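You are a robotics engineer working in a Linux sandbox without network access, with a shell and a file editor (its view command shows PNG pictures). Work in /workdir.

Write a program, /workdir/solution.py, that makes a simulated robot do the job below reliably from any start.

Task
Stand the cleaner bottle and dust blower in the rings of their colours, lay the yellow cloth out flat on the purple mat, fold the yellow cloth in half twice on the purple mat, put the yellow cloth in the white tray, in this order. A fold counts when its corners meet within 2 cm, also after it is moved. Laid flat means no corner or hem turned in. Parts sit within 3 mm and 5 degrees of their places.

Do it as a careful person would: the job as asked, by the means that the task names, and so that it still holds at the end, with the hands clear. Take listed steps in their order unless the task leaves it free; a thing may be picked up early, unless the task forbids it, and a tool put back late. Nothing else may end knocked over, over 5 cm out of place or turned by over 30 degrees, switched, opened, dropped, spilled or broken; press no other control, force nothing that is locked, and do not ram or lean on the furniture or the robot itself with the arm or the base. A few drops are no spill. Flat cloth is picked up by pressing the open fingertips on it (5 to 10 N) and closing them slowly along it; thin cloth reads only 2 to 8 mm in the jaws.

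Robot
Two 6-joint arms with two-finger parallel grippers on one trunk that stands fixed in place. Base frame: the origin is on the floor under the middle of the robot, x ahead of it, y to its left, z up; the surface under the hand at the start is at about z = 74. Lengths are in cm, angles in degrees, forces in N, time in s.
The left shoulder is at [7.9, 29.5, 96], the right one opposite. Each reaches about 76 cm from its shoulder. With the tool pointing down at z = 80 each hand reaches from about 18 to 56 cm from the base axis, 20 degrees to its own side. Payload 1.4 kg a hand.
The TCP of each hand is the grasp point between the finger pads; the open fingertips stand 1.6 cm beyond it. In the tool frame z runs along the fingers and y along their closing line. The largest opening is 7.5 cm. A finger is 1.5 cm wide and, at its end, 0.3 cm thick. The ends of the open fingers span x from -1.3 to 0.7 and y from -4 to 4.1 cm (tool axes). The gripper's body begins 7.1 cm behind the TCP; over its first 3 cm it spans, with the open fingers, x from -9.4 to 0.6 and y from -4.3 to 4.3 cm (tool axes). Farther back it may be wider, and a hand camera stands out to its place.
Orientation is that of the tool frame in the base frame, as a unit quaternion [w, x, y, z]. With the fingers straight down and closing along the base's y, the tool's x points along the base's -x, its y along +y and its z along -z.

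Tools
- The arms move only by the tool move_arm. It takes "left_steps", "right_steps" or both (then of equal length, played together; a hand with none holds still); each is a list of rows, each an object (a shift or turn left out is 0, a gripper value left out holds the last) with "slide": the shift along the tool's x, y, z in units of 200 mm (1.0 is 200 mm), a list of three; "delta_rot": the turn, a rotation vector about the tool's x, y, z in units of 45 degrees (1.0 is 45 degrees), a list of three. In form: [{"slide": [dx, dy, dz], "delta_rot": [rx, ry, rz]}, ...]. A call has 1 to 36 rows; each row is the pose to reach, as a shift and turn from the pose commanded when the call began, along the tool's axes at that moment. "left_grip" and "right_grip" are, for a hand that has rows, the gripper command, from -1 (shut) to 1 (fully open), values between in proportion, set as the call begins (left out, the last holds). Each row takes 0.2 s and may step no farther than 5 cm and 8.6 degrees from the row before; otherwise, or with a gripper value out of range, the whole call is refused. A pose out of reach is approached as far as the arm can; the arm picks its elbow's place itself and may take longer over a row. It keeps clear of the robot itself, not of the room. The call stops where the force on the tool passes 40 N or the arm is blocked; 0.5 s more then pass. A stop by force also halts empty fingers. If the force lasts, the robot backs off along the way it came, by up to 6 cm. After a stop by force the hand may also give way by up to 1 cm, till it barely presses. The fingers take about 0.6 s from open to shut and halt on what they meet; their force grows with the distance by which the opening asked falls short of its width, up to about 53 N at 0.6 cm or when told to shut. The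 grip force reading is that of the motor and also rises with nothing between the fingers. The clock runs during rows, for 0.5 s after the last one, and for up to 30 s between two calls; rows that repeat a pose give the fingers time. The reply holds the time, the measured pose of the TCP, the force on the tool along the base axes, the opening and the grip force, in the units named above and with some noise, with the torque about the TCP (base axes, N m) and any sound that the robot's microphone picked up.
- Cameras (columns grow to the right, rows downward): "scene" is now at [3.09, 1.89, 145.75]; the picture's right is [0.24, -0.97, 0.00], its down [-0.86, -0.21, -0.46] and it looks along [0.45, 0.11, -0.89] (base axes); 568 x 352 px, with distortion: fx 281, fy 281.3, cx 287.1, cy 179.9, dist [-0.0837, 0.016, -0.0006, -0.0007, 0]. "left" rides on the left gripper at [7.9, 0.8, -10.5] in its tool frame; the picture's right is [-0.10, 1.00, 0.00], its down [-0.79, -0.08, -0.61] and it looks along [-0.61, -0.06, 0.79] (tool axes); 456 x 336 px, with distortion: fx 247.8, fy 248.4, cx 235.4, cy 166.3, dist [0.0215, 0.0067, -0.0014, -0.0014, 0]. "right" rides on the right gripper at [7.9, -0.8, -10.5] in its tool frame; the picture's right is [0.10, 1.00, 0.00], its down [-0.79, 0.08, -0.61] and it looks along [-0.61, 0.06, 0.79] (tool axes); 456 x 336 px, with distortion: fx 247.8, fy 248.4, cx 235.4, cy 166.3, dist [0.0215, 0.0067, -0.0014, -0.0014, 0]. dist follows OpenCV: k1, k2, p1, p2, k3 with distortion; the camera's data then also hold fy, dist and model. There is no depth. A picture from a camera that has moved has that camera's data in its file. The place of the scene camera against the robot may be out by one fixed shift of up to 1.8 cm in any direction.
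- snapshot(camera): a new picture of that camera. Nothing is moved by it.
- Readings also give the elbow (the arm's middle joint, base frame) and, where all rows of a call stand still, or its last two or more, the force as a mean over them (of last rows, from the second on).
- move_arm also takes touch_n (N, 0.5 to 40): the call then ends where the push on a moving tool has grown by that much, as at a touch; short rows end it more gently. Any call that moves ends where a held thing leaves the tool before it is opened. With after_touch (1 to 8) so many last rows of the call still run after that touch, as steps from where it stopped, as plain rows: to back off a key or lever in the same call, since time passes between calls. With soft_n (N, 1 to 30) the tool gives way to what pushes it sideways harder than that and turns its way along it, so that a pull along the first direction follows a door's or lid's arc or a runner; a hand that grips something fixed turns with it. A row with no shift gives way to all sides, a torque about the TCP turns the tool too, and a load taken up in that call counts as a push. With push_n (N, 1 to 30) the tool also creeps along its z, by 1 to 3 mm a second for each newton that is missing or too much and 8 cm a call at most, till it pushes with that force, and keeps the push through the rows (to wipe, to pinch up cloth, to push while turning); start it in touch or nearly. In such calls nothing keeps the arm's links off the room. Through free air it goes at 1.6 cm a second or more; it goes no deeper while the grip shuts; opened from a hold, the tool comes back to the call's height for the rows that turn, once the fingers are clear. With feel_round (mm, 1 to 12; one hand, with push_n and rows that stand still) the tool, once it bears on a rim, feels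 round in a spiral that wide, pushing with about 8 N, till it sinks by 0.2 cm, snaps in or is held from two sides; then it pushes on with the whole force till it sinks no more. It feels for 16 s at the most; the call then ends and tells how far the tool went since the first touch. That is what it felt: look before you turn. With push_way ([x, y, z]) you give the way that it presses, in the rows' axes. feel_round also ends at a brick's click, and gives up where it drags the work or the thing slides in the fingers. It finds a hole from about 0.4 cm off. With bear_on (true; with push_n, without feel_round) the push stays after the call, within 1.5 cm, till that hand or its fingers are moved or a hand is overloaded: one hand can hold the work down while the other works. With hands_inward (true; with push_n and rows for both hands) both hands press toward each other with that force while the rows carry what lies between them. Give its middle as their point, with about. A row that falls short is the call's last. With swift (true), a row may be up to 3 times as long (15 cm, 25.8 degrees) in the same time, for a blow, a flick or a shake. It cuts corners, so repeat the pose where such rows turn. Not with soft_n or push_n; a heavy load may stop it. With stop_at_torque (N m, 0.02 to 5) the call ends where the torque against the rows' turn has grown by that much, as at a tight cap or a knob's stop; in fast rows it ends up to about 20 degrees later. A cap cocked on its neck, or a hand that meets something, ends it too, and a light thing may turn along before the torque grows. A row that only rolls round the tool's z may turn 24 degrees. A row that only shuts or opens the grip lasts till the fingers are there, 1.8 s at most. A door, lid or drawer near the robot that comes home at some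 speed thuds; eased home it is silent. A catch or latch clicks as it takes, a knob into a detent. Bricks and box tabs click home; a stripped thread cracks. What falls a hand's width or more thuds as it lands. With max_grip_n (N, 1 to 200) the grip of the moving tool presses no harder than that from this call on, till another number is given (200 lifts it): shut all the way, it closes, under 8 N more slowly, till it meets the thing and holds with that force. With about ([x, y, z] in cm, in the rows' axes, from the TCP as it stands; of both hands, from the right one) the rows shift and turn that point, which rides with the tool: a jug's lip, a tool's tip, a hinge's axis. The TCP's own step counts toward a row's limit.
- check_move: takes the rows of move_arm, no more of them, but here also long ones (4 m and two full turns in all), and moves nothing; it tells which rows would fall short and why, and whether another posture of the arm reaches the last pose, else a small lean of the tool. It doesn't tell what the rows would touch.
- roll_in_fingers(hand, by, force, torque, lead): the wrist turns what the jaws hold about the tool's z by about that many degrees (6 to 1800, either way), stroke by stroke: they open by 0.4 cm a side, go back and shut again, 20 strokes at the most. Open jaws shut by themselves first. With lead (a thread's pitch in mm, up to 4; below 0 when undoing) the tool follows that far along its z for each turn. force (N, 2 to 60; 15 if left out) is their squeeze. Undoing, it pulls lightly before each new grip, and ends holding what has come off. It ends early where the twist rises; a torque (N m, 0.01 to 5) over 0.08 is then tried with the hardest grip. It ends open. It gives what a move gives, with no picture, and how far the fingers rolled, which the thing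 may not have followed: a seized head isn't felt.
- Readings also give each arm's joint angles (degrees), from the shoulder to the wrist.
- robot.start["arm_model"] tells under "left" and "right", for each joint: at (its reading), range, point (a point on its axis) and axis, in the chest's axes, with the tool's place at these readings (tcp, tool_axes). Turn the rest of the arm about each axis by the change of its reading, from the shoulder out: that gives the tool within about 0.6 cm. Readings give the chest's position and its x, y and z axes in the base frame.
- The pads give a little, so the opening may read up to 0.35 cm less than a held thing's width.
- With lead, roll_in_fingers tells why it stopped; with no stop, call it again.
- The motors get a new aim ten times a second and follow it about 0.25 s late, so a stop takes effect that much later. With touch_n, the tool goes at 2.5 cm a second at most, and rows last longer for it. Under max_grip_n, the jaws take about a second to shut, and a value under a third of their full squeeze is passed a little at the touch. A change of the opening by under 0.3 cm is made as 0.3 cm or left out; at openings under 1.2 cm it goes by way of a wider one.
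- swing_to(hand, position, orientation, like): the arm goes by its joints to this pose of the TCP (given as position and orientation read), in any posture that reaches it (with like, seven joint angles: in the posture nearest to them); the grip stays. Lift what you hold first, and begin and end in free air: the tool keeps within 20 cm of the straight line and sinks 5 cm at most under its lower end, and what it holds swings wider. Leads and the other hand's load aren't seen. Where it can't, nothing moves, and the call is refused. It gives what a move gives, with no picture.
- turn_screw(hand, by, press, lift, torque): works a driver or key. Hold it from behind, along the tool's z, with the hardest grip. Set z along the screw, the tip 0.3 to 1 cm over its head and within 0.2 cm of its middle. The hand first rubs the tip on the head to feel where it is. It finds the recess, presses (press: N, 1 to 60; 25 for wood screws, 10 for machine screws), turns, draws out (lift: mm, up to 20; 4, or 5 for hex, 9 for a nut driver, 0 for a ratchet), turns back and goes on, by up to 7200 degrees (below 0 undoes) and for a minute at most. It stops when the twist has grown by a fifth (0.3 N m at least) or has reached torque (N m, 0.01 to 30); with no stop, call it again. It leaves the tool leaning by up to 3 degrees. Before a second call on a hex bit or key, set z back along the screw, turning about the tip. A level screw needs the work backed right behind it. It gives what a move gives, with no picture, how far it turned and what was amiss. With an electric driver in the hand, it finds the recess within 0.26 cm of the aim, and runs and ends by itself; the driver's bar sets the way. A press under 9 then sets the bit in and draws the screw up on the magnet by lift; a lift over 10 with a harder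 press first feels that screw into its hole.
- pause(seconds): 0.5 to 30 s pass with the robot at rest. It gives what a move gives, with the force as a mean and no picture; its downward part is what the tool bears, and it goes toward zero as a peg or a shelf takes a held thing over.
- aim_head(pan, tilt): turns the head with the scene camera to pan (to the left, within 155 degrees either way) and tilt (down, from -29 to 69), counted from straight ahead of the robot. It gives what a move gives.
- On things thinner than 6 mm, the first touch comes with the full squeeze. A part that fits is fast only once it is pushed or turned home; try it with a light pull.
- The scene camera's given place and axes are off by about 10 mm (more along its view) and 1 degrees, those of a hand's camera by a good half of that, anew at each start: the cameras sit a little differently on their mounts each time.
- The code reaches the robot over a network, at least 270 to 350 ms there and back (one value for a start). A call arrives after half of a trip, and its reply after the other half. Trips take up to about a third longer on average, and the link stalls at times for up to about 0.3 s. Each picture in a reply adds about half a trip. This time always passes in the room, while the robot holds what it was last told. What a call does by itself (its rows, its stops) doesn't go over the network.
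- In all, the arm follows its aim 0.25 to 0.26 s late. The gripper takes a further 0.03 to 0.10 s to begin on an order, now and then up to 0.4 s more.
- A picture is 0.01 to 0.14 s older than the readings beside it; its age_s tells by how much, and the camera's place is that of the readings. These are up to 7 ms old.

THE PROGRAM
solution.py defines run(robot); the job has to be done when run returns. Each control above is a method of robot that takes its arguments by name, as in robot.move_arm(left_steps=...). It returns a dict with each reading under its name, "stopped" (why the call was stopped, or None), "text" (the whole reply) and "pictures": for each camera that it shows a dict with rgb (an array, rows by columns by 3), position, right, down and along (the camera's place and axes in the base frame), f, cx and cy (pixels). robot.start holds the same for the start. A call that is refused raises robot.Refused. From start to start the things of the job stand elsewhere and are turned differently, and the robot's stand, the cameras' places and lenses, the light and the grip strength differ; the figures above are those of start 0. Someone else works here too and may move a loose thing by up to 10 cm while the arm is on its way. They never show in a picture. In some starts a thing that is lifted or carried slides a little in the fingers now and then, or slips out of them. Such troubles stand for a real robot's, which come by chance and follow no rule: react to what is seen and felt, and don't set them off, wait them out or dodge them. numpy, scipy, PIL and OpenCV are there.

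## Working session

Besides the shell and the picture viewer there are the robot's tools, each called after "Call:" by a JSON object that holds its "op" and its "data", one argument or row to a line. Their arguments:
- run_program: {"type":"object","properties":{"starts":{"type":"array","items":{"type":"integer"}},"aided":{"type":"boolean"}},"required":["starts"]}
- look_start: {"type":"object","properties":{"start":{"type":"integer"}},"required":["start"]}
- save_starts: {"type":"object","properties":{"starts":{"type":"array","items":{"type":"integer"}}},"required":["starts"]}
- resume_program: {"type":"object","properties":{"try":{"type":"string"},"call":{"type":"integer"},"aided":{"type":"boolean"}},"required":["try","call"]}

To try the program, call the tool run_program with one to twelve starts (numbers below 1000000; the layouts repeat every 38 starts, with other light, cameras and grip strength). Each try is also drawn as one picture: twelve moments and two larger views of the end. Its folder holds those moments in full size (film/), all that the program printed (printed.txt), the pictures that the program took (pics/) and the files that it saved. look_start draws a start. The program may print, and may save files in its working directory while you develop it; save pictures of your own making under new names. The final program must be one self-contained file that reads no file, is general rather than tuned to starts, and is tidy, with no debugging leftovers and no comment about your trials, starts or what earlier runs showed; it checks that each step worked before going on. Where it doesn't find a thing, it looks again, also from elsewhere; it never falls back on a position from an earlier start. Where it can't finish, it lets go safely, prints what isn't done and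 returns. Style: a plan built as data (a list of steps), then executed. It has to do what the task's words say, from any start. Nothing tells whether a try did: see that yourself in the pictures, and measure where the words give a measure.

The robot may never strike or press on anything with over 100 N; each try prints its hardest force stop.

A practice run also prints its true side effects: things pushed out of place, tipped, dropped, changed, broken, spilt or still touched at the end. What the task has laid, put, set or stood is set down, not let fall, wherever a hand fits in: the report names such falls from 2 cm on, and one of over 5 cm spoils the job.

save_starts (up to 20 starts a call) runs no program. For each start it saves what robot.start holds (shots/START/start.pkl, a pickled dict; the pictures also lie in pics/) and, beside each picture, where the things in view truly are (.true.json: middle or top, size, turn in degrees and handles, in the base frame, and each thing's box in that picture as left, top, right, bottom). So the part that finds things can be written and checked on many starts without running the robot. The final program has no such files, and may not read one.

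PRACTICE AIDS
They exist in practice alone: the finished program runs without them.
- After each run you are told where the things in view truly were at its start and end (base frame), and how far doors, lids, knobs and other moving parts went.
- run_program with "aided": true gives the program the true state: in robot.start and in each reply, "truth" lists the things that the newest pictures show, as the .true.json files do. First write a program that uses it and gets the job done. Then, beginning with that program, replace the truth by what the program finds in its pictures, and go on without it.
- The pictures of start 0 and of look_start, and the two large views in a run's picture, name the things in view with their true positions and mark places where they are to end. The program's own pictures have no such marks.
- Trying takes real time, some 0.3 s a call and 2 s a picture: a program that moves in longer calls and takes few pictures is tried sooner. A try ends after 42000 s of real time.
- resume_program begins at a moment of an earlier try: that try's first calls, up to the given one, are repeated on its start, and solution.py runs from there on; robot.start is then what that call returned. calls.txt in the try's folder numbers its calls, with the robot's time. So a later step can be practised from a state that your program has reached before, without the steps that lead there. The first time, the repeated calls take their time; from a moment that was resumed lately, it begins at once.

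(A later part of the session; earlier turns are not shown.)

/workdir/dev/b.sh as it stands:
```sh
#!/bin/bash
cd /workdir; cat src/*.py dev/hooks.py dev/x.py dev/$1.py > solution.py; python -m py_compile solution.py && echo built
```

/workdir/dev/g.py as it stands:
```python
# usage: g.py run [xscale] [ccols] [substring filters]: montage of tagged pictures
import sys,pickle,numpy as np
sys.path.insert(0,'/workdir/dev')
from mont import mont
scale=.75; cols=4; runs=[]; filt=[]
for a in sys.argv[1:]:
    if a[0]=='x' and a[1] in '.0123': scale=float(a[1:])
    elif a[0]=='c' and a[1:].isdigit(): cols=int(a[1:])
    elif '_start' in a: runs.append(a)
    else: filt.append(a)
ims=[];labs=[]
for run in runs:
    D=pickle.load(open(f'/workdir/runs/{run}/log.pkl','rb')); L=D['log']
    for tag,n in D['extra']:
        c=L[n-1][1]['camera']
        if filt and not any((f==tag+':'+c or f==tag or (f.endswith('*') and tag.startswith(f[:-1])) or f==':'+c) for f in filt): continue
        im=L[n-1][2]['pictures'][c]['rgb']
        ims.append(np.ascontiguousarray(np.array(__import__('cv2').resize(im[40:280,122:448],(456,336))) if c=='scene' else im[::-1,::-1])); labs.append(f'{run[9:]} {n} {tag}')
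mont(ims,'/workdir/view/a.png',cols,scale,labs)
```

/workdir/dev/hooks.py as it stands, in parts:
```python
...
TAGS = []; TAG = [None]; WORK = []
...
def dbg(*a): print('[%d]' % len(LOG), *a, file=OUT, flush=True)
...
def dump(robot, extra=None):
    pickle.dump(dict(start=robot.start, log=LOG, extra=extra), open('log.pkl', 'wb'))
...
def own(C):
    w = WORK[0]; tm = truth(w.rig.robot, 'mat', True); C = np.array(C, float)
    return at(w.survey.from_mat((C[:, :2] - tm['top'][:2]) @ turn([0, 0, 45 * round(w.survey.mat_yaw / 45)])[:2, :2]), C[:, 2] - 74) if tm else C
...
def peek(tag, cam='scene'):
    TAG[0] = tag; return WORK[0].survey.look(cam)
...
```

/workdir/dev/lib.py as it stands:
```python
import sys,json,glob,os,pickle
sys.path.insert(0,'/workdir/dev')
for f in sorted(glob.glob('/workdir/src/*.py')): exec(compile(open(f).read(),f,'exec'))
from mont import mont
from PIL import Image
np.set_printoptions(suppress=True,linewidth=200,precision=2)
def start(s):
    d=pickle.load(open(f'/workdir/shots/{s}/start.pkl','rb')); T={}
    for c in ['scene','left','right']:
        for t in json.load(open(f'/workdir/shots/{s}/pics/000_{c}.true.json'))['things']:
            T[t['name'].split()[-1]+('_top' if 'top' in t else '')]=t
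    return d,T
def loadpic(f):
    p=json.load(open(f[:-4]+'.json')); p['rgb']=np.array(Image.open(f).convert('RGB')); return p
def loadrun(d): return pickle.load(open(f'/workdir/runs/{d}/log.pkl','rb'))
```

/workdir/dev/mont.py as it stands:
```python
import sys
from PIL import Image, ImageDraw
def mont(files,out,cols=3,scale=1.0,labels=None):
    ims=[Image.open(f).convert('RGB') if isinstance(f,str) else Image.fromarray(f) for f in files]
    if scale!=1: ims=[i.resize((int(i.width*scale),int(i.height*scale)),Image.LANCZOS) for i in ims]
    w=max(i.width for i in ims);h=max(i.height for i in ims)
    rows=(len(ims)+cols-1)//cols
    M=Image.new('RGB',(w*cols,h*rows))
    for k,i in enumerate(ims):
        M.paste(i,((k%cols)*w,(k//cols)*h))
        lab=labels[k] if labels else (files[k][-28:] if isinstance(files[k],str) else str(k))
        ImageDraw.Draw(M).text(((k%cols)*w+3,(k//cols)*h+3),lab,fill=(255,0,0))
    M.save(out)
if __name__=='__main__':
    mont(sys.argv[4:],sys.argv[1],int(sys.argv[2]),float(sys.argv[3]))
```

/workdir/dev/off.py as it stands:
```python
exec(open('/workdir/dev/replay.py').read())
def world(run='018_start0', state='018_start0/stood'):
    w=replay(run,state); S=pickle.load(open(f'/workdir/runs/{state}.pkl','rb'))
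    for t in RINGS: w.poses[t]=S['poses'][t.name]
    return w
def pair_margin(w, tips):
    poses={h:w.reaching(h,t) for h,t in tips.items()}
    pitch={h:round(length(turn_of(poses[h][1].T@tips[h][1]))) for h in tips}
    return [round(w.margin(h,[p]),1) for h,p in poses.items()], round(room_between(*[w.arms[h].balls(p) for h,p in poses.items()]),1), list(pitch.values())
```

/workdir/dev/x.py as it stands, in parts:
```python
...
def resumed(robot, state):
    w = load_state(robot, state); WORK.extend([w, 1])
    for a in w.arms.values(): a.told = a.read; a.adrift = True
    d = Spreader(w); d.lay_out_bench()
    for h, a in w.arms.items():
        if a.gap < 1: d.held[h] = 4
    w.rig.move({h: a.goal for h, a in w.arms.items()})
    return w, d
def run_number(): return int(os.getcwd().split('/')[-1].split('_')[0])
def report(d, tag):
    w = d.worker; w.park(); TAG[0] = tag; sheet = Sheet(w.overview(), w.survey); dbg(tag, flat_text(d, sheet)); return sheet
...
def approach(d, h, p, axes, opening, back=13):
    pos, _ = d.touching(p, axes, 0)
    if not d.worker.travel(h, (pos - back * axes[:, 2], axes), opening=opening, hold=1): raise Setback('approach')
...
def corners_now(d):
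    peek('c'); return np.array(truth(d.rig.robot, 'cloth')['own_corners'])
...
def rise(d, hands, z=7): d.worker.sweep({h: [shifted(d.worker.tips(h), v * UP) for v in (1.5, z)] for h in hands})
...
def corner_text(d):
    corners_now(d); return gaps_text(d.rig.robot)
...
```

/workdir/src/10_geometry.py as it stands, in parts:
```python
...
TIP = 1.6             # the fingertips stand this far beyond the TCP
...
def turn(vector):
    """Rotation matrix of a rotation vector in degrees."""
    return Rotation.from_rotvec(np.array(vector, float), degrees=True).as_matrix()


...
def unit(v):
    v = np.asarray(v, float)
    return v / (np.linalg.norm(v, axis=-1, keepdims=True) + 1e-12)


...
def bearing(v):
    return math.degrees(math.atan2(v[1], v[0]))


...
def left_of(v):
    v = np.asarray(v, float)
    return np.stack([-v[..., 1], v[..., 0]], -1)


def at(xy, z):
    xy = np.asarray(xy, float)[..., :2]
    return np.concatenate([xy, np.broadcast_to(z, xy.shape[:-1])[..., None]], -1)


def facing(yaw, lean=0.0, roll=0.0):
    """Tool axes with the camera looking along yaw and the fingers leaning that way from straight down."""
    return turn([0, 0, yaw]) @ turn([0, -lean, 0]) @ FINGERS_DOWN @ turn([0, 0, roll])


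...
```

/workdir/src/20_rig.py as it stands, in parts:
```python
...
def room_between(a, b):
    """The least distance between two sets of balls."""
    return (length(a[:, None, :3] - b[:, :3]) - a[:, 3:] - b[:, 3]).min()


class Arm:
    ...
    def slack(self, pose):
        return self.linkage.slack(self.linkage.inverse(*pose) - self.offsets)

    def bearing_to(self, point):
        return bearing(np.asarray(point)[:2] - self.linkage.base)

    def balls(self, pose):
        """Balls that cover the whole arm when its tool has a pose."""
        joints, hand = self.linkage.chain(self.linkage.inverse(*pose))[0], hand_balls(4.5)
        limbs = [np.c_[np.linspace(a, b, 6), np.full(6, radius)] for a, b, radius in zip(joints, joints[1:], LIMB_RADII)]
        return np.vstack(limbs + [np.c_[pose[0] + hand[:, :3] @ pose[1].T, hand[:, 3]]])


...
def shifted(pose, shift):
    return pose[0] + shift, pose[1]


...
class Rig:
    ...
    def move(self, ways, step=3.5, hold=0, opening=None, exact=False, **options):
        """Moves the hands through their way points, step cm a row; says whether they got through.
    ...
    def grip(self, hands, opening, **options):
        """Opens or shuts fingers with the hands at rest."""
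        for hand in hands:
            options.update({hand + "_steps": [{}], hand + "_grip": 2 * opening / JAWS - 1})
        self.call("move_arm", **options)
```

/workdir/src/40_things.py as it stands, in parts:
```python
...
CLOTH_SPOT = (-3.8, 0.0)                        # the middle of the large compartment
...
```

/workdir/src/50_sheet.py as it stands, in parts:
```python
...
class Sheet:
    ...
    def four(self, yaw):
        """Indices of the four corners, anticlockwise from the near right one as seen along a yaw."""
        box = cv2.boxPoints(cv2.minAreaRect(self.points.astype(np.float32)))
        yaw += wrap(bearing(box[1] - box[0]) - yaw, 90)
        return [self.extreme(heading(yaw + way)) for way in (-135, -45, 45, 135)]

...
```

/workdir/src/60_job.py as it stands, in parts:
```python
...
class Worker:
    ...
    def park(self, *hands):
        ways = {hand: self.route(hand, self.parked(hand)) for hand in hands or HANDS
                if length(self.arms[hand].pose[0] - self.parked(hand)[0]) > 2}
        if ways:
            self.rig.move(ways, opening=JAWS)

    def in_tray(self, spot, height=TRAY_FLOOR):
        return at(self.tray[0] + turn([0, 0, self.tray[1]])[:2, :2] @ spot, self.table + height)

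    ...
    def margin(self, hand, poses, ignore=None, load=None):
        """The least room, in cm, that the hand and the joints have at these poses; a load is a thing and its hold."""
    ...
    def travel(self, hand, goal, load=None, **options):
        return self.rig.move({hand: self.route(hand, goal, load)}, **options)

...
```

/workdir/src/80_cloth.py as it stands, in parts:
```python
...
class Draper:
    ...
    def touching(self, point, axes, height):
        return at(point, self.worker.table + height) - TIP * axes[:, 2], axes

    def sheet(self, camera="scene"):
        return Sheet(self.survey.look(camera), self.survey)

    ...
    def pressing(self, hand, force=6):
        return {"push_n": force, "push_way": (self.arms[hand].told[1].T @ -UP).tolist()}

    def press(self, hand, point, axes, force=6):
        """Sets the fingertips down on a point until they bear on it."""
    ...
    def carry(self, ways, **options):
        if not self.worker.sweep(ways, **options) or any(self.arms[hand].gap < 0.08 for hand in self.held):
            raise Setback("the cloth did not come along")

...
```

View /workdir/view/a.png

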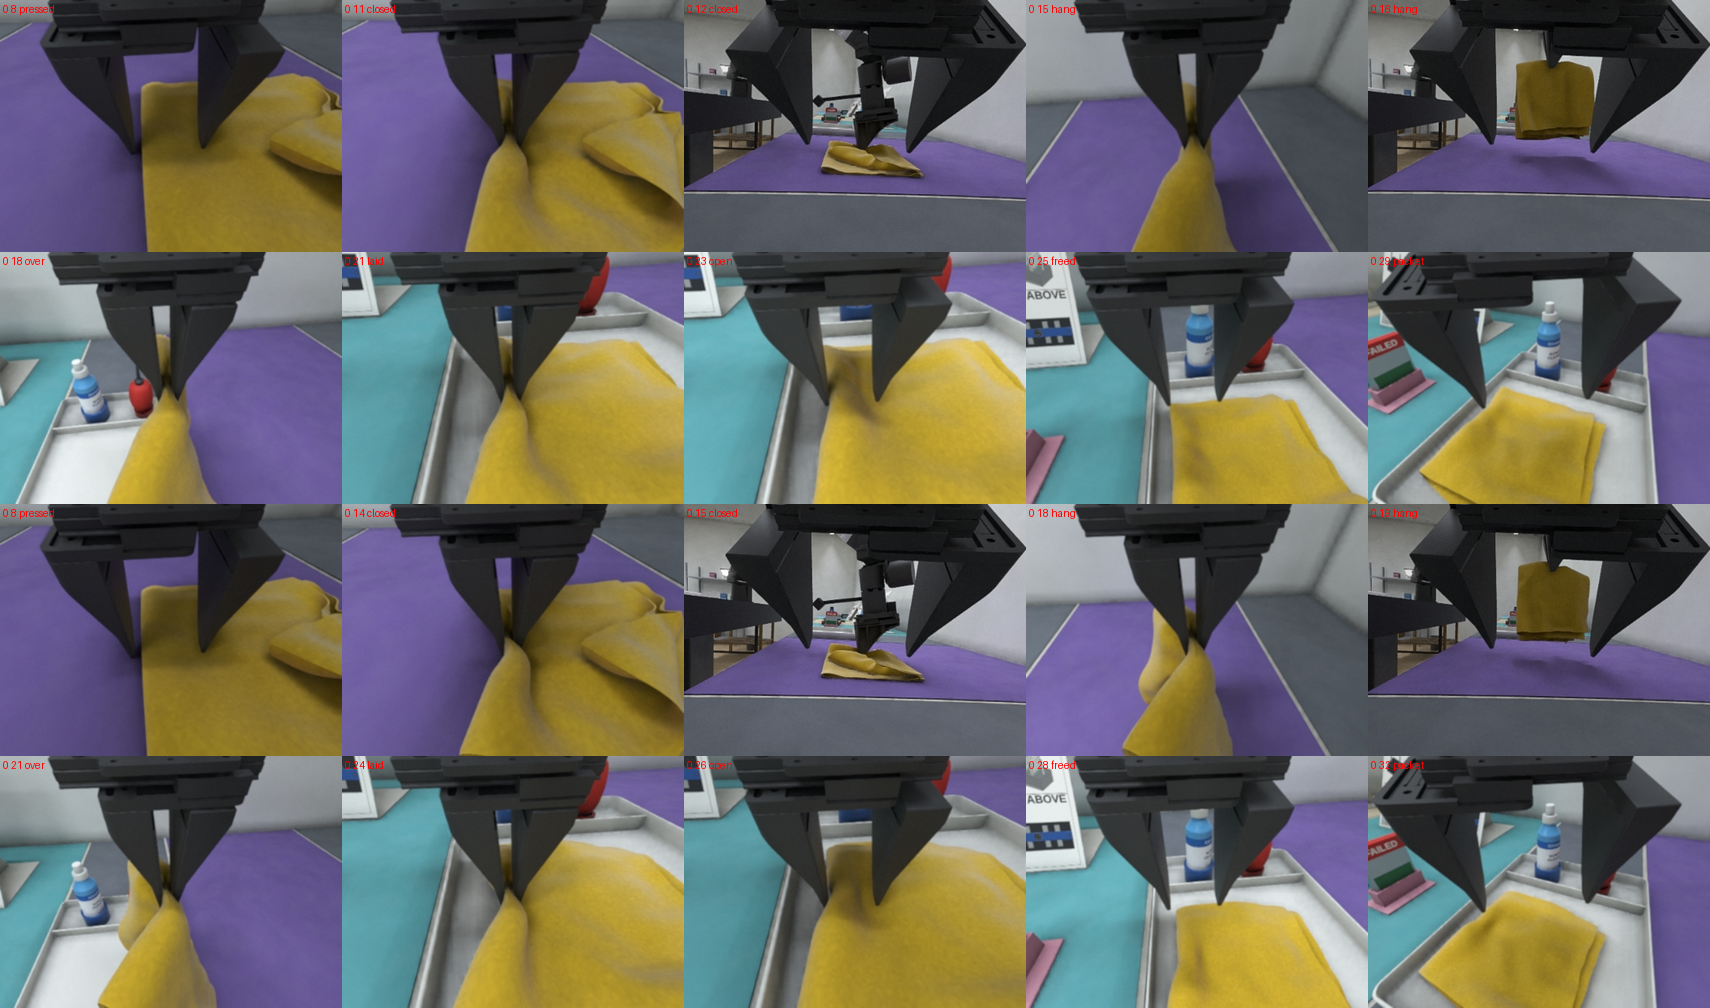

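```bash
cd /workdir && cat /tmp/o2.py; cat dev/replay.py; python dev/g.py 035_start0 x.62 c6 :left :right
```

```text
exec(open('/workdir/dev/off.py').read())
import itertools
w=world(); w.tray=(w.tray[0]+[0,5],w.tray[1]); w.poses={}
def options(h,p,line,twists,leans,rolls,z):
    out=[]
    for f in (0,180):
        for t in twists:
            for l in leans:
                for r in rolls:
                    axes=turn(at(line*r,0))@facing(bearing(line)+f+t,l)
                    pose=at(p,74+z)-TIP*axes[:,2],axes
                    if w.arms[h].slack(pose)<4: continue
                    m=w.margin(h,[pose])
                    if m>.8: out.append((m,(f,t,l,r),w.arms[h].balls(pose)))
    return out
def best(A,B,ok=lambda a,b:True,cost=lambda a:0):
    r=(-9,)
    for a in A:
        for b in B:
            if not ok(a[1],b[1]): continue
            c=room_between(a[2],b[2]); s=min(c,7)-cost(a[1])-cost(b[1])
            if s>r[0]: r=(round(float(s),1),round(float(c),1),a[1],b[1],round(float(min(a[0],b[0])),1))
    return r

for psi in (0,10,20,30,45,-45):
  for cx in (41,44,47):
    for cy in (-3,3):
      for far in HANDS:
        if far=='right' and psi!=-45 and psi!=45: continue
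        u=heading(90+psi); line=heading(psi); c=np.array([cx,cy]); sg={h:1 if h==far else -1 for h in HANDS}
        for end in ((1,-1) if abs(psi)==45 else (1,)):
          P={h:options(h,c+end*16.2*u+sg[h]*7.4*line,line,(-20,-10,0,10,20),(-20,-10,0,10,20,30,42),(0,),0) for h in HANDS}
          r=best(P['left'],P['right'],cost=lambda a:abs(a[1])*.03)
          if r[0]<2: continue
          Q={h:[o for o in options(h,c-end*14.5*u+sg[h]*7.4*line,line,(-20,0,20),(-20,-10,0,10,20,30,42),range(-50,51,10),1.3) if o[1][0]==r[2+(h=='right')][0]] for h in HANDS}
          q=best(Q['left'],Q['right'],cost=lambda a:abs(a[1])*.03+abs(a[3])*.02)
          print(psi,cx,cy,far,end,'pinch',r,'release',q,flush=True)
exec(open('/workdir/dev/lib.py').read())
class Fake:
    def __init__(s,D): s.start=D['start']; s.log=D['log']; s.i=0
    def __getattr__(s,name):
        def f(**kw):
            n,k,r,dt=s.log[s.i]; s.i+=1
            assert n==name,(n,name,s.i); return r
        return f
def replay(run,state=None):
    D=loadrun(run); f=Fake(D)
    if state:
        S=pickle.load(open(f'/workdir/runs/{state}.pkl','rb')); f.start.update(S['start'])
        w=Worker(f); sv=w.survey; sv.state,sv.prior,sv.mounts,w.tray=S['state'],S['prior'],S['mounts'],S['tray']
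        for h,a in w.arms.items(): a.offsets=sv.state[sv.PARTS[h]][:6]
    else:
        w=Worker(f); w.calibrate()
    w.log=D['log']; w.extra=D['extra']; return w
def view_at(w,n):
    "view of the snapshot at or before call n (1-based)"
    i=n-1
    while w.log[i][0]!='snapshot': i-=1
    j=i
    while j>=0 and 'left_position' not in w.log[j][2]: j-=1
    for a in w.arms.values(): a.take(w.log[j][2] if j>=0 else w.rig.robot.start)
    c=w.log[i][1]['camera']; v=w.survey.view(c,w.log[i][2]['pictures'][c]); v.truth={t['name'].split()[-1]+('_top' if 'top' in t else ''):t for t in w.log[i][2].get('truth',[])}; v.n=i+1
    return v
```

View /workdir/view/a.png

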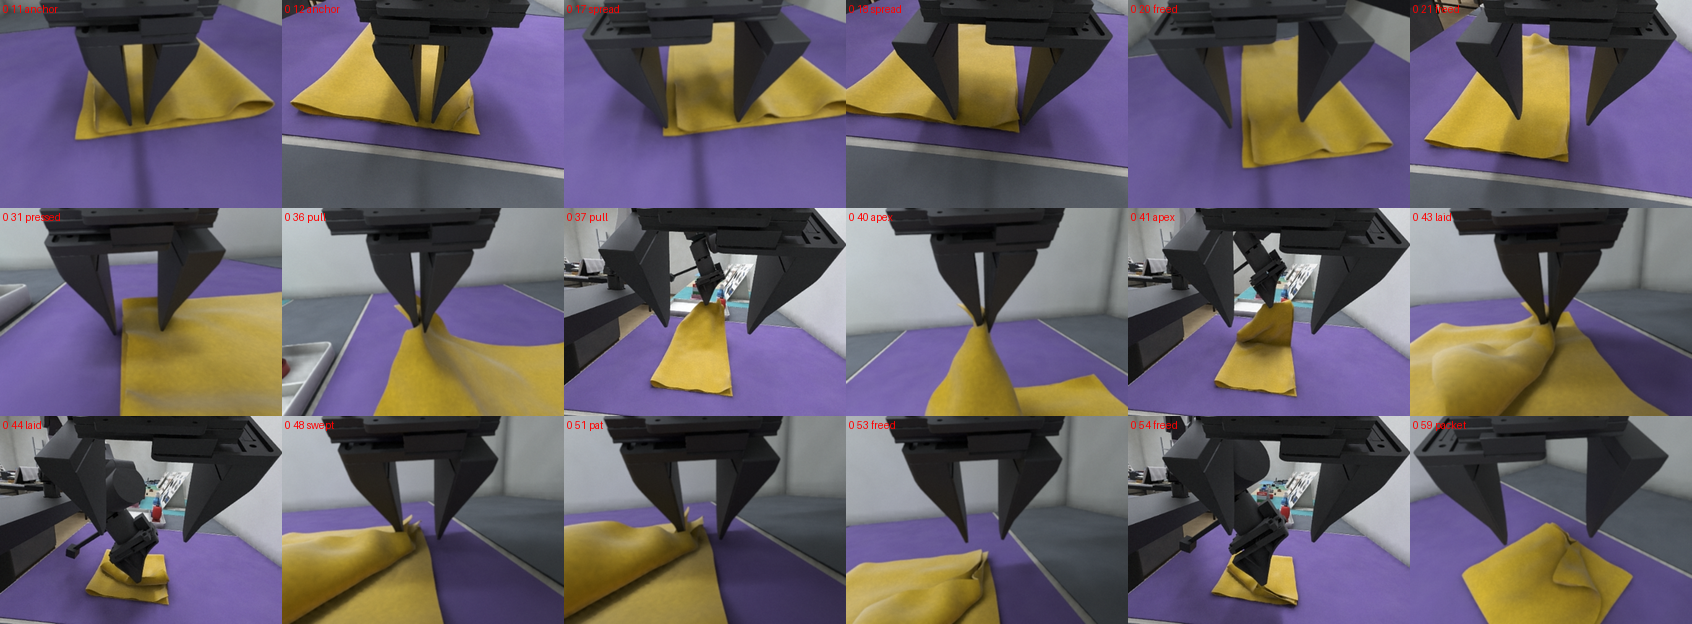

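```bash
cd /workdir && cat > /tmp/o3.py <<'EOF'
exec(open('/workdir/dev/off.py').read())
w=world(); w.tray=(w.tray[0]+[0,0],w.tray[1]); w.poses={}
def options(h,p,twists,leans,rolls,z):
    out=[]
    for t in twists:
        for l in leans:
            for r in rolls:
                axes=turn([r,0,0])@facing(t,l)
                pose=at(p,74+z)-TIP*axes[:,2],axes
                if w.arms[h].slack(pose)<4: continue
                m=w.margin(h,[pose])
                if m>.8: out.append((m,(t,l,r),w.arms[h].balls(pose)))
    return out
def best(A,B,cost=lambda a:0,cap=7):
    r=(-9,)
    for a in A:
        for b in B:
            c=room_between(a[2],b[2]); s=min(c,cap)-cost(a[1])-cost(b[1])
            if s>r[0]: r=(round(float(s),1),round(float(c),1),a[1],b[1],round(float(min(a[0],b[0])),1))
    return r
L=(-20,-10,0,10,20,30,42); cost=lambda a:abs(a[0])*.03+abs(a[2])*.015
for cx in (41,45):
  for cy in (-3,3):
    f=np.array([cx+7.3,cy+16.2]); n=np.array([cx-7.3,cy+16.2])
    print(cx,cy)
    print('  right alone', [o[1] for o in options('right',n,(0,15,30),L,(0,),0)])
    for tl in (0,-15,-30):
        print('  left pinches',tl, best(options('left',f,(tl,),L,(0,),0),options('right',n,(0,),L,range(0,61,15),2),cost))
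    print('  right pinches', best(options('left',f,(0,-15,-30),L,range(-60,1,15),2),options('right',n,(0,),L,(0,),0),cost))
    for y,z in ((10,11),(0,13),(-8,1.5),(-12,1.5)):
        print('  at',y,z, best(options('left',[f[0],cy+y],(0,-15),L,range(-45,1,15),z),options('right',[n[0],cy+y],(0,),L,range(0,61,15),z),cost))
EOF
python /tmp/o3.py
```

```text
41 -3
  right alone [(0, 10, 0), (0, 20, 0), (15, 10, 0), (15, 20, 0), (15, 30, 0), (30, 10, 0), (30, 20, 0), (30, 30, 0), (30, 42, 0)]
  left pinches 0 (1.2, 1.9, (0, 0, 0), (0, 20, 45), 1.5)
  left pinches -15 (2.8, 3.9, (-15, 0, 0), (0, 20, 45), 1.5)
  left pinches -30 (4.4, 6.0, (-30, 0, 0), (0, 20, 45), 1.5)
  right pinches (4.5, 6.3, (-30, 0, -60), (0, 20, 0), 0.9)
  at 10 11 (6.1, 7.8, (0, -10, -45), (0, 30, 15), 2.3)
  at 0 13 (6.1, 7.5, (0, 0, -45), (0, 42, 15), 1.0)
  at -8 1.5 (5.9, 7.5, (0, 0, -45), (0, 20, 30), 1.1)
  at -12 1.5 (5.9, 7.5, (0, 0, -45), (0, 20, 30), 1.1)
41 3
  right alone [(15, 30, 0), (30, 20, 0), (30, 30, 0), (30, 42, 0)]
  left pinches 0 (2.6, 3.2, (0, -10, 0), (0, 20, 45), 1.5)
  left pinches -15 (3.4, 4.5, (-15, -10, 0), (0, 20, 45), 1.5)
  left pinches -30 (4.4, 5.9, (-30, -10, 0), (0, 20, 45), 1.5)
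  right pinches (-9,)
  at 10 11 (6.1, 7.8, (0, -10, -45), (0, 30, 15), 2.3)
  at 0 13 (6.3, 7.2, (0, -10, -45), (0, 42, 0), 1.1)
  at -8 1.5 (5.9, 7.5, (0, 0, -45), (0, 20, 30), 1.1)
  at -12 1.5 (5.9, 7.5, (0, 0, -45), (0, 20, 30), 1.1)
45 -3
  right alone [(0, 20, 0), (0, 30, 0), (0, 42, 0), (15, 20, 0), (15, 30, 0), (15, 42, 0), (30, 20, 0), (30, 30, 0), (30, 42, 0)]
  left pinches 0 (2.6, 3.3, (0, 10, 0), (0, 42, 45), 1.3)
  left pinches -15 (3.6, 4.7, (-15, 10, 0), (0, 42, 45), 1.3)
  left pinches -30 (4.9, 6.5, (-30, 10, 0), (0, 42, 45), 1.3)
  right pinches (5.4, 7.4, (-30, 10, -45), (0, 42, 0), 1.6)
  at 10 11 (6.1, 7.5, (0, 0, -45), (0, 42, 15), 3.5)
  at 0 13 (6.1, 7.5, (0, 0, -45), (0, 42, 15), 1.0)
  at -8 1.5 (5.6, 6.9, (0, 10, -45), (0, 42, 45), 0.8)
  at -12 1.5 (5.6, 6.9, (0, 10, -45), (0, 42, 45), 0.8)
45 3
  right alone [(0, 42, 0), (15, 30, 0), (15, 42, 0), (30, 30, 0), (30, 42, 0)]
  left pinches 0 (4.2, 4.9, (0, 0, 0), (0, 42, 45), 1.3)
  left pinches -15 (5.5, 6.6, (-15, 0, 0), (0, 42, 45), 1.3)
  left pinches -30 (5.4, 8.2, (-30, 0, 0), (0, 42, 45), 1.3)
  right pinches (3.8, 5.4, (-30, 20, -45), (0, 42, 0), 1.6)
  at 10 11 (6.1, 7.5, (0, 0, -45), (0, 42, 15), 3.5)
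  at 0 13 (6.1, 7.5, (0, 0, -45), (0, 42, 15), 4.1)
  at -8 1.5 (6.1, 7.5, (0, 0, -45), (0, 42, 15), 1.1)
  at -12 1.5 (5.6, 6.9, (0, 10, -45), (0, 42, 45), 0.8)
```

```bash
cd /workdir && cat >> dev/x.py <<'EOF'
def to_tray3(d, opening=5, out=.8, anchored=False, hang=False, high=8):
    w = d.worker; h = 'left'; sheet = report(d, 'before'); P = sheet.points[sheet.four(w.survey.mat_yaw)]
    n = unit(P[2] - P[3]); u = left_of(n); p = (P[3] + P[2]) / 2 - (opening / 2 - out) * u; axes = facing(bearing(n), 10)
    w.travel('right', (at([38, -22], w.table + 9), facing(80, 48)), opening=7.5)
    w.travel(h, d.touching(p, axes, 5), opening=opening); d.press(h, p, axes); peek('pressed', h)
    if anchored:
        gaps = np.linspace(opening, 1.6, 4)
        for gap in gaps[1:]: w.rig.move({h: shifted(d.arms[h].goal, at(-u * (gaps[0] - gaps[1]) / 2, 0))}, opening=gap, **d.pressing(h))
    w.rig.move({h: d.arms[h].goal}, hold=7, opening=0, **d.pressing(h)); d.held[h] = opening
    dbg('closed', d.arms[h].gap, corner_text(d)); peek('closed', h)
    T = lambda y, z, r=0: (w.in_tray((CLOTH_SPOT[0], y), z), turn([0, 0, w.tray[1]]) @ turn([-r, 0, 0]) @ facing(0, 10))
    if hang:
        d.carry({h: [(at(p, w.table + 2), axes), (at(p - 3 * u, w.table + 12), axes), (at(p - 3 * u, w.table + 21), axes)]}, step=1.8, hold=2); dbg('hang', corner_text(d))
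        d.carry({h: [T(-25, 21), T(-23, 15), T(-16, high)]}, step=1.8)
    else: d.carry({h: [(at(p + u, w.table + 2), axes), T(-22, high - 2), T(-16, high)]}, step=1.5)
    dbg('before rim', corner_text(d)); peek('rim', 'right')
    d.carry({h: [T(-3, high)]}, step=1.5); dbg('on rim', corner_text(d)); peek('rim', 'right'); peek('rim', h)
    d.carry({h: [T(3, 5), T(8.5, 2.6), T(9.3, 1.8)]}, step=1.5, hold=1); dbg('laid', corner_text(d)); peek('laid', h)
    w.rig.grip([h], 3); d.held.clear(); peek('open', h); rise(d, [h], 10); peek('freed', h)
    w.park(); dbg('GAPS', corner_text(d))
    c = w.in_tray(CLOTH_SPOT)[:2]; approach(d, h, c, facing(d.arms[h].bearing_to(c), 15), 7.5, 13); peek('packet', h)
EOF
cat > dev/e23.py <<'EOF'
def run(robot):
    try:
        w, d = resumed(robot, '018_start0/stood'); v = run_number() - 43
        to_tray3(d, **[dict(anchored=True), dict(opening=4), dict(opening=4, hang=True)][v])
    except (Trouble, Setback) as e:
        dbg('TROUBLE', e); peek('trouble')
    finally:
        dump(robot, TAGS)
EOF
dev/b.sh e23
```

```text
built
```

Call:
{"op": "resume_program", "data": {
  "try": "035_start0",
  "call": 254,
  "aided": true
}}

```text
start 0: the program ran to its end; ended at 516 s after 32 calls; force stops 0; side effects: none; picture: runs/043_start0/film.png
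truly, at the start (base frame, cm): blue screen cleaner bottle middle [42.9, 16.1, 81.2], turned -69.0 degrees; red dust blower middle [60.9, 7.5, 80.4], turned 2.0 degrees; yellow cloth middle [43.9, -23.8, 75.8], its own corners [[37.6, -19.3, 74.1], [36.0, -30.8, 74.1], [51.3, -24.1, 74.1], [43.5, -15.6, 74.5]], 25% lying open; purple mat top [54.6, 8.6, 74.0], turned -90.0 degrees; white tray top [36.8, 46.9, 74.4], turned -90.0 degrees; white tray middle [40.6, 46.9, 75.8], turned -90.0 degrees
truly, at the end (base frame, cm): blue screen cleaner bottle middle [53.0, 51.9, 81.6], turned -22.0 degrees; red dust blower middle [53.1, 42.1, 80.8], turned 39.0 degrees; yellow cloth middle [36.8, 50.4, 74.9], its own corners [[44.5, 41.4, 75.3], [45.5, 43.0, 75.0], [44.8, 41.1, 74.8], [44.6, 41.2, 74.9]], 25% lying open; purple mat top [54.6, 8.6, 74.0], turned -90.0 degrees; white tray top [36.8, 46.9, 74.4], turned -90.0 degrees; white tray middle [40.6, 46.9, 75.8], turned -90.0 degrees; red-taped hard disk middle [37.6, 74.8, 79.6], turned -90.0 degrees; disk holder middle [37.6, 74.8, 75.6], turned -90.0 degrees
```

Call:
{"op": "resume_program", "data": {
  "try": "035_start0",
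  "call": 254,
  "aided": true
}}

```text
start 0: the program ran to its end; ended at 511 s after 29 calls; force stops 0; side effects: none; picture: runs/044_start0/film.png
truly, at the start (base frame, cm): blue screen cleaner bottle middle [42.9, 16.1, 81.2], turned -69.0 degrees; red dust blower middle [60.9, 7.5, 80.4], turned 2.0 degrees; yellow cloth middle [43.9, -23.8, 75.8], its own corners [[37.6, -19.3, 74.1], [36.0, -30.8, 74.1], [51.3, -24.1, 74.1], [43.5, -15.6, 74.5]], 25% lying open; purple mat top [54.6, 8.6, 74.0], turned -90.0 degrees; white tray top [36.8, 46.9, 74.4], turned -90.0 degrees; white tray middle [40.6, 46.9, 75.8], turned -90.0 degrees
truly, at the end (base frame, cm): blue screen cleaner bottle middle [53.0, 51.9, 81.6], turned -22.0 degrees; red dust blower middle [53.1, 42.1, 80.8], turned 39.0 degrees; yellow cloth middle [35.2, 49.1, 74.8], its own corners [[41.7, 39.0, 75.5], [42.9, 40.7, 75.1], [42.3, 39.2, 74.8], [42.1, 39.2, 74.9]], 26% lying open; purple mat top [54.6, 8.6, 74.0], turned -90.0 degrees; white tray top [36.8, 46.9, 74.4], turned -90.0 degrees; white tray middle [40.6, 46.9, 75.8], turned -90.0 degrees; red-taped hard disk middle [37.6, 74.8, 79.6], turned -90.0 degrees; disk holder middle [37.6, 74.8, 75.6], turned -90.0 degrees
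```

Call:
{"op": "resume_program", "data": {
  "try": "035_start0",
  "call": 254,
  "aided": true
}}

```text
start 0: the program ran to its end; ended at 515 s after 31 calls; force stops 0; side effects: none; picture: runs/045_start0/film.png
truly, at the start (base frame, cm): blue screen cleaner bottle middle [42.9, 16.1, 81.2], turned -69.0 degrees; red dust blower middle [60.9, 7.5, 80.4], turned 2.0 degrees; yellow cloth middle [43.9, -23.8, 75.8], its own corners [[37.6, -19.3, 74.1], [36.0, -30.8, 74.1], [51.3, -24.1, 74.1], [43.5, -15.6, 74.5]], 25% lying open; purple mat top [54.6, 8.6, 74.0], turned -90.0 degrees; white tray top [36.8, 46.9, 74.4], turned -90.0 degrees; white tray middle [40.6, 46.9, 75.8], turned -90.0 degrees
truly, at the end (base frame, cm): blue screen cleaner bottle middle [53.0, 51.9, 81.6], turned -22.0 degrees; red dust blower middle [53.1, 42.1, 80.8], turned 39.0 degrees; yellow cloth middle [35.8, 49.2, 75.3], its own corners [[41.3, 39.4, 74.8], [43.4, 41.1, 74.5], [40.6, 39.0, 74.5], [41.9, 39.4, 74.5]], 24% lying open; purple mat top [54.6, 8.6, 74.0], turned -90.0 degrees; white tray top [36.8, 46.9, 74.4], turned -90.0 degrees; white tray middle [40.6, 46.9, 75.8], turned -90.0 degrees; red-taped hard disk middle [37.6, 74.8, 79.6], turned -90.0 degrees; disk holder middle [37.6, 74.8, 75.6], turned -90.0 degrees; hard disk middle [37.6, 88.2, 80.4], turned -90.0 degrees
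```

```bash
cd /workdir && for r in 043 044 045; do echo == $r; cut -c1-230 runs/${r}_start0/dbg.txt | grep -v "<c>"; done; python dev/g.py 043_start0 044_start0 045_start0 x.5 c9 :left :right
```

```text
== 043
[2]   <before> t=468 open 0.26 top 3.2 (51.6 -10.9 1.1) (52.4 -9.9 1.1) (52.3 -10.1 0.3) (52.2 -10.4 0.4) sides [1.3 0.8 0.3 1. ]
[2] before share 0.262 sides [17.3 17.7 17.5 17.1] diag [24.7 24.5] ang [99, 102, 99, 101] dev -0.4/0.0 -0.8/0.0 -0.5/0.0 -0.4/0.0
[7] pressed left h 0.31 off [-0.03  0.07] [-1.02  0.71  7.08]
[13] closed 0.56 max 1.8  (-0.6 -0.6 0.9) (0.4 1.0 0.8) (0.1 -0.1 0.3) (0.0 -0.4 0.4)
[16] before rim max 1.8  (-0.5 -0.4 1.2) (0.4 1.1 0.8) (0.1 -0.4 0.4) (-0.1 -0.3 0.5)
[19] on rim max 3.2  (-0.3 -0.7 2.0) (0.5 0.7 3.5) (0.1 0.4 0.3) (-0.2 -0.4 1.2)
[21]    margin left -0.5 at [36.09 56.38 75.8 ]
[23] laid max 2.0  (-0.4 -0.3 1.3) (0.6 1.3 1.0) (0.0 -0.6 0.8) (-0.3 -0.5 0.9)
[26]    margin left -0.3 at [36.09 56.38 77.3 ]
[30] GAPS max 2.0  (-0.4 -0.3 1.3) (0.7 1.3 1.0) (-0.1 -0.6 0.8) (-0.3 -0.5 0.9)
== 044
[2]   <before> t=468 open 0.26 top 3.2 (51.6 -10.9 1.1) (52.4 -9.9 1.1) (52.3 -10.1 0.3) (52.2 -10.4 0.4) sides [1.3 0.8 0.3 1. ]
[2] before share 0.262 sides [17.3 17.7 17.5 17.1] diag [24.7 24.5] ang [99, 102, 99, 101] dev -0.4/0.0 -0.8/0.0 -0.5/0.0 -0.4/0.0
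[7] pressed left h 0.32 off [0.01 0.04] [-1.71  1.1   6.58]
[10] closed 0.24 max 1.8  (-0.5 -0.7 1.0) (0.2 1.0 0.9) (0.2 -0.0 0.3) (0.0 -0.3 0.4)
[13] before rim max 1.8  (-0.5 -0.6 1.3) (0.2 1.0 0.9) (0.2 -0.2 0.3) (0.0 -0.3 0.5)
[16] on rim max 2.1  (-0.5 -0.6 0.4) (0.5 1.0 1.2) (0.1 -0.2 0.2) (-0.2 -0.2 0.1)
[18]    margin left -0.5 at [36.09 56.38 75.8 ]
[20] laid max 2.1  (-0.6 -0.5 1.6) (0.7 1.2 1.1) (0.0 -0.4 0.8) (-0.2 -0.4 0.9)
[23]    margin left -0.3 at [36.09 56.38 77.3 ]
[27] GAPS max 2.1  (-0.6 -0.5 1.5) (0.7 1.2 1.1) (0.0 -0.3 0.8) (-0.2 -0.3 0.9)
== 045
[2]   <before> t=468 open 0.26 top 3.2 (51.6 -10.9 1.1) (52.4 -9.9 1.1) (52.3 -10.1 0.3) (52.2 -10.4 0.4) sides [1.3 0.8 0.3 1. ]
[2] before share 0.262 sides [17.3 17.7 17.5 17.1] diag [24.7 24.5] ang [99, 102, 99, 101] dev -0.4/0.0 -0.8/0.0 -0.5/0.0 -0.4/0.0
[7] pressed left h 0.32 off [0.   0.04] [-1.49  0.99  6.54]
[10] closed 0.28 max 1.7  (-0.5 -0.6 0.9) (0.2 1.0 0.9) (0.2 -0.0 0.4) (0.0 -0.3 0.4)
[13] hang max 3.9  (-0.3 -1.1 2.6) (0.5 -0.8 4.3) (-0.5 2.1 1.9) (0.4 -0.3 2.8)
[15] before rim max 4.6  (-0.7 -0.3 0.1) (0.7 -2.1 0.1) (-0.1 2.5 0.1) (0.2 -0.1 0.1)
[18] on rim max 2.8  (-0.7 -0.6 0.6) (1.5 0.9 1.6) (-0.7 0.1 0.1) (-0.1 -0.3 0.5)
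[20]    margin left -0.5 at [36.09 56.38 75.8 ]
[22] laid max 3.6  (-0.4 -0.4 0.8) (1.6 1.4 0.5) (-1.2 -0.8 0.5) (0.1 -0.3 0.6)
[25]    margin left -0.3 at [36.09 56.38 77.3 ]
[29] GAPS max 3.5  (-0.5 -0.3 0.8) (1.6 1.4 0.5) (-1.2 -0.7 0.5) (0.1 -0.3 0.5)
```

View /workdir/view/a.png

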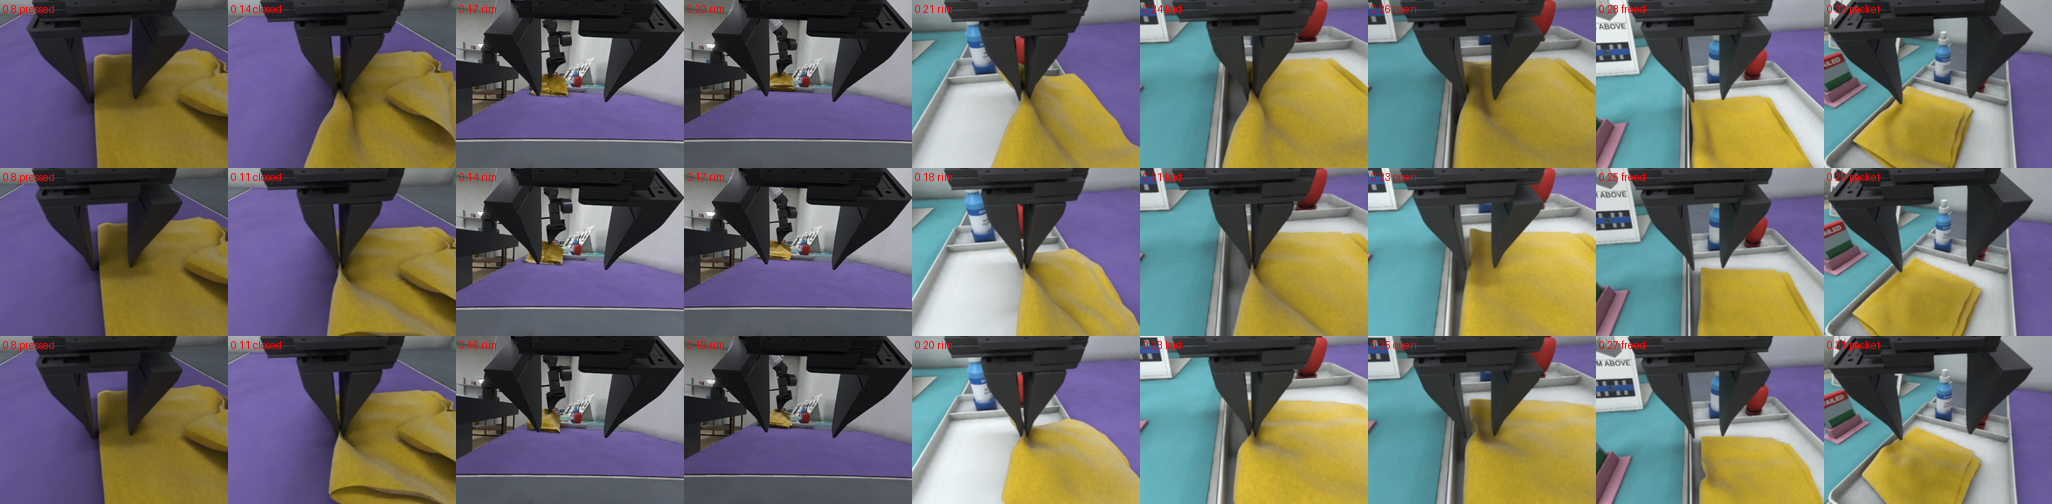

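```bash
cd /workdir && ls runs | tail -2 && cat >> dev/x.py <<'EOF'
def flip_trials(d, inset, trials, h='left', opening=4, out=.6):
    w = d.worker; sheet = report(d, 'before'); P = sheet.points[sheet.four(w.survey.mat_yaw)]; u = unit(P[2] + P[3] - P[0] - P[1]); n = -left_of(u)
    C = own(corners_now(d))[:, :2]; L = C[(C - C.mean(0)) @ u > 0]
    p = L.mean(0) - inset * n - (opening / 2 - out) * u; axes = facing(bearing(n), 25)
    w.travel(h, d.touching(p, axes, 4), opening=opening); d.press(h, p, axes)
    w.rig.move({h: d.arms[h].goal}, hold=7, opening=0, **d.pressing(h)); d.held[h] = opening
    w.travel('right', (at([40, -33], w.table + 12), facing(85, 40)), opening=7.5)
    d.carry({h: [(at(p, w.table + 1.5), axes), (at(p, w.table + 11), axes)]}); axes = facing(bearing(n), 38)
    for k, (apex, step, roll, pitch) in enumerate(trials):
        C = own(corners_now(d))[:, :2]; far = C[np.argsort(C @ u)[:2]].mean(0); end = far - inset * n + 2.5 * u
        T = lambda s, z, r=0, q=0: (at(end + s * u, w.table + z), turn(at(n * r, 0)) @ turn(at(u * q, 0)) @ axes)
        if k: d.carry({h: [T(14, 13), T(27, 6), T(30.2, 2)]}, hold=2); peek('back', 'right')
        d.carry({h: [T(24, .8 * apex, 0, pitch), T(14.5, apex, roll, pitch), T(7, .7 * apex, roll, pitch), T(2, 3.9), T(0, 1.8)]}, step=step, hold=1)
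        dbg('trial', inset, (apex, step, roll, pitch), corner_text(d)); peek('laid', 'right'); peek('laid', h)
EOF
cat > dev/e23.py <<'EOF'
def run(robot):
    try:
        w, d = resumed(robot, '018_start0/stood'); v = run_number() - 46
        flip_trials(d, (5.6, 7.0)[v], [(12, 4.4, 0, 0), (9, 4.4, 0, 0), (9, 2, 0, 0), (15, 4.4, 0, 0), (12, 2, 0, 0)])
    except (Trouble, Setback) as e:
        dbg('TROUBLE', e); peek('trouble')
    finally:
        dump(robot, TAGS)
EOF
dev/b.sh e23
```

```text
044_start0
045_start0
built
```

Call:
{"op": "resume_program", "data": {
  "try": "035_start0",
  "call": 221,
  "aided": true
}}

```text
start 0: the program ran to its end; ended at 493 s after 43 calls; force stops 0; side effects: clean cloth is still touched; picture: runs/046_start0/film.png
truly, at the start (base frame, cm): blue screen cleaner bottle middle [42.9, 16.1, 81.2], turned -69.0 degrees; red dust blower middle [60.9, 7.5, 80.4], turned 2.0 degrees; yellow cloth middle [43.9, -23.8, 75.8], its own corners [[37.6, -19.3, 74.1], [36.0, -30.8, 74.1], [51.3, -24.1, 74.1], [43.5, -15.6, 74.5]], 25% lying open; purple mat top [54.6, 8.6, 74.0], turned -90.0 degrees; white tray top [36.8, 46.9, 74.4], turned -90.0 degrees; white tray middle [40.6, 46.9, 75.8], turned -90.0 degrees
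truly, at the end (base frame, cm): blue screen cleaner bottle middle [53.0, 51.9, 81.6], turned -22.0 degrees; red dust blower middle [53.1, 42.1, 80.8], turned 39.0 degrees; yellow cloth middle [45.5, 1.0, 74.6], its own corners [[52.5, -3.5, 78.0], [52.7, -2.1, 77.2], [53.7, -7.9, 74.3], [53.5, -7.4, 75.6]], 25% lying open; purple mat top [54.6, 8.6, 74.0], turned -90.0 degrees; white tray top [36.8, 46.9, 74.4], turned -90.0 degrees
```

Call:
{"op": "resume_program", "data": {
  "try": "035_start0",
  "call": 221,
  "aided": true
}}

```text
start 0: the program ran to its end; ended at 493 s after 43 calls; force stops 0; side effects: clean cloth is still touched; picture: runs/047_start0/film.png
truly, at the start (base frame, cm): blue screen cleaner bottle middle [42.9, 16.1, 81.2], turned -69.0 degrees; red dust blower middle [60.9, 7.5, 80.4], turned 2.0 degrees; yellow cloth middle [43.9, -23.8, 75.8], its own corners [[37.6, -19.3, 74.1], [36.0, -30.8, 74.1], [51.3, -24.1, 74.1], [43.5, -15.6, 74.5]], 25% lying open; purple mat top [54.6, 8.6, 74.0], turned -90.0 degrees; white tray top [36.8, 46.9, 74.4], turned -90.0 degrees; white tray middle [40.6, 46.9, 75.8], turned -90.0 degrees
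truly, at the end (base frame, cm): blue screen cleaner bottle middle [53.0, 51.9, 81.6], turned -22.0 degrees; red dust blower middle [53.1, 42.1, 80.8], turned 39.0 degrees; yellow cloth middle [44.7, -0.4, 74.7], its own corners [[47.3, -1.6, 78.1], [46.6, 0.1, 77.3], [53.0, -10.1, 74.3], [53.1, -8.8, 75.7]], 26% lying open; purple mat top [54.6, 8.6, 74.0], turned -90.0 degrees; white tray top [36.8, 46.9, 74.4], turned -90.0 degrees
```

```bash
cd /workdir && for r in 046 047; do echo == $r; cut -c1-230 runs/${r}_start0/dbg.txt | grep -v "<c>"; done; python dev/g.py 046_start0 047_start0 x.55 c7 :left :right
```

```text
== 046
[2]   <before> t=423 open 0.51 top 2.0 (51.3 21.3 1.4) (52.8 21.0 0.1) (51.9 -14.3 0.2) (51.6 -13.9 1.7) sides [ 2.  35.3  1.6 35.1]
[2] before share 0.497 sides [16.8 35.2 16.3 35.6] diag [38.8 39.4] ang [102, 93, 97, 95] dev -0.4/0.0 -0.4/0.0 -0.3/0.0 -0.9/0.0
[7] pressed left h 0.19 off [0.14 0.04] [-4.03  1.16  8.85]
[13] trial 5.6 (12, 4.4, 0, 0) max 6.8  (-0.6 1.8 4.1) (-0.4 3.2 3.3) (0.6 -2.8 0.3) (0.4 -2.2 1.6)
[20] trial 5.6 (9, 4.4, 0, 0) max 6.4  (-0.5 1.7 3.9) (-0.3 3.0 3.3) (0.5 -2.6 0.3) (0.3 -2.2 1.6)
[27] trial 5.6 (9, 2, 0, 0) max 6.4  (-0.5 1.7 4.0) (-0.3 3.0 3.3) (0.4 -2.6 0.3) (0.4 -2.2 1.6)
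[34] trial 5.6 (15, 4.4, 0, 0) max 6.6  (-0.5 1.8 4.0) (-0.4 3.2 3.3) (0.5 -2.7 0.3) (0.4 -2.3 1.6)
[41] trial 5.6 (12, 2, 0, 0) max 6.6  (-0.6 1.7 4.0) (-0.4 3.1 3.2) (0.6 -2.7 0.3) (0.4 -2.2 1.6)
== 047
[2]   <before> t=423 open 0.51 top 2.0 (51.3 21.3 1.4) (52.8 21.0 0.1) (51.9 -14.3 0.2) (51.6 -13.9 1.7) sides [ 2.  35.3  1.6 35.1]
[2] before share 0.497 sides [16.8 35.2 16.3 35.6] diag [38.8 39.4] ang [102, 94, 97, 95] dev -0.3/0.0 -0.4/0.0 -0.4/0.0 -0.9/0.0
[7] pressed left h 0.21 off [0.17 0.01] [-3.95  1.23  9.09]
[13] trial 7.0 (12, 4.4, 0, 0) max 13.4  (-2.2 3.3 4.7) (-4.3 5.4 3.6) (3.2 -5.1 0.3) (3.3 -3.7 1.7)
[20] trial 7.0 (9, 4.4, 0, 0) max 12.5  (-2.7 3.5 4.0) (-3.1 5.4 3.8) (2.8 -5.1 0.3) (2.9 -3.8 1.7)
[27] trial 7.0 (9, 2, 0, 0) max 12.3  (-2.6 3.4 4.3) (-3.2 5.3 3.3) (2.8 -5.0 0.3) (2.9 -3.7 1.7)
[34] trial 7.0 (15, 4.4, 0, 0) max 12.6  (-2.7 3.6 4.0) (-3.4 5.4 3.2) (3.0 -5.1 0.3) (3.1 -3.8 1.7)
[41] trial 7.0 (12, 2, 0, 0) max 12.5  (-2.6 3.5 4.1) (-3.4 5.3 3.3) (2.9 -5.1 0.3) (3.0 -3.8 1.7)
```

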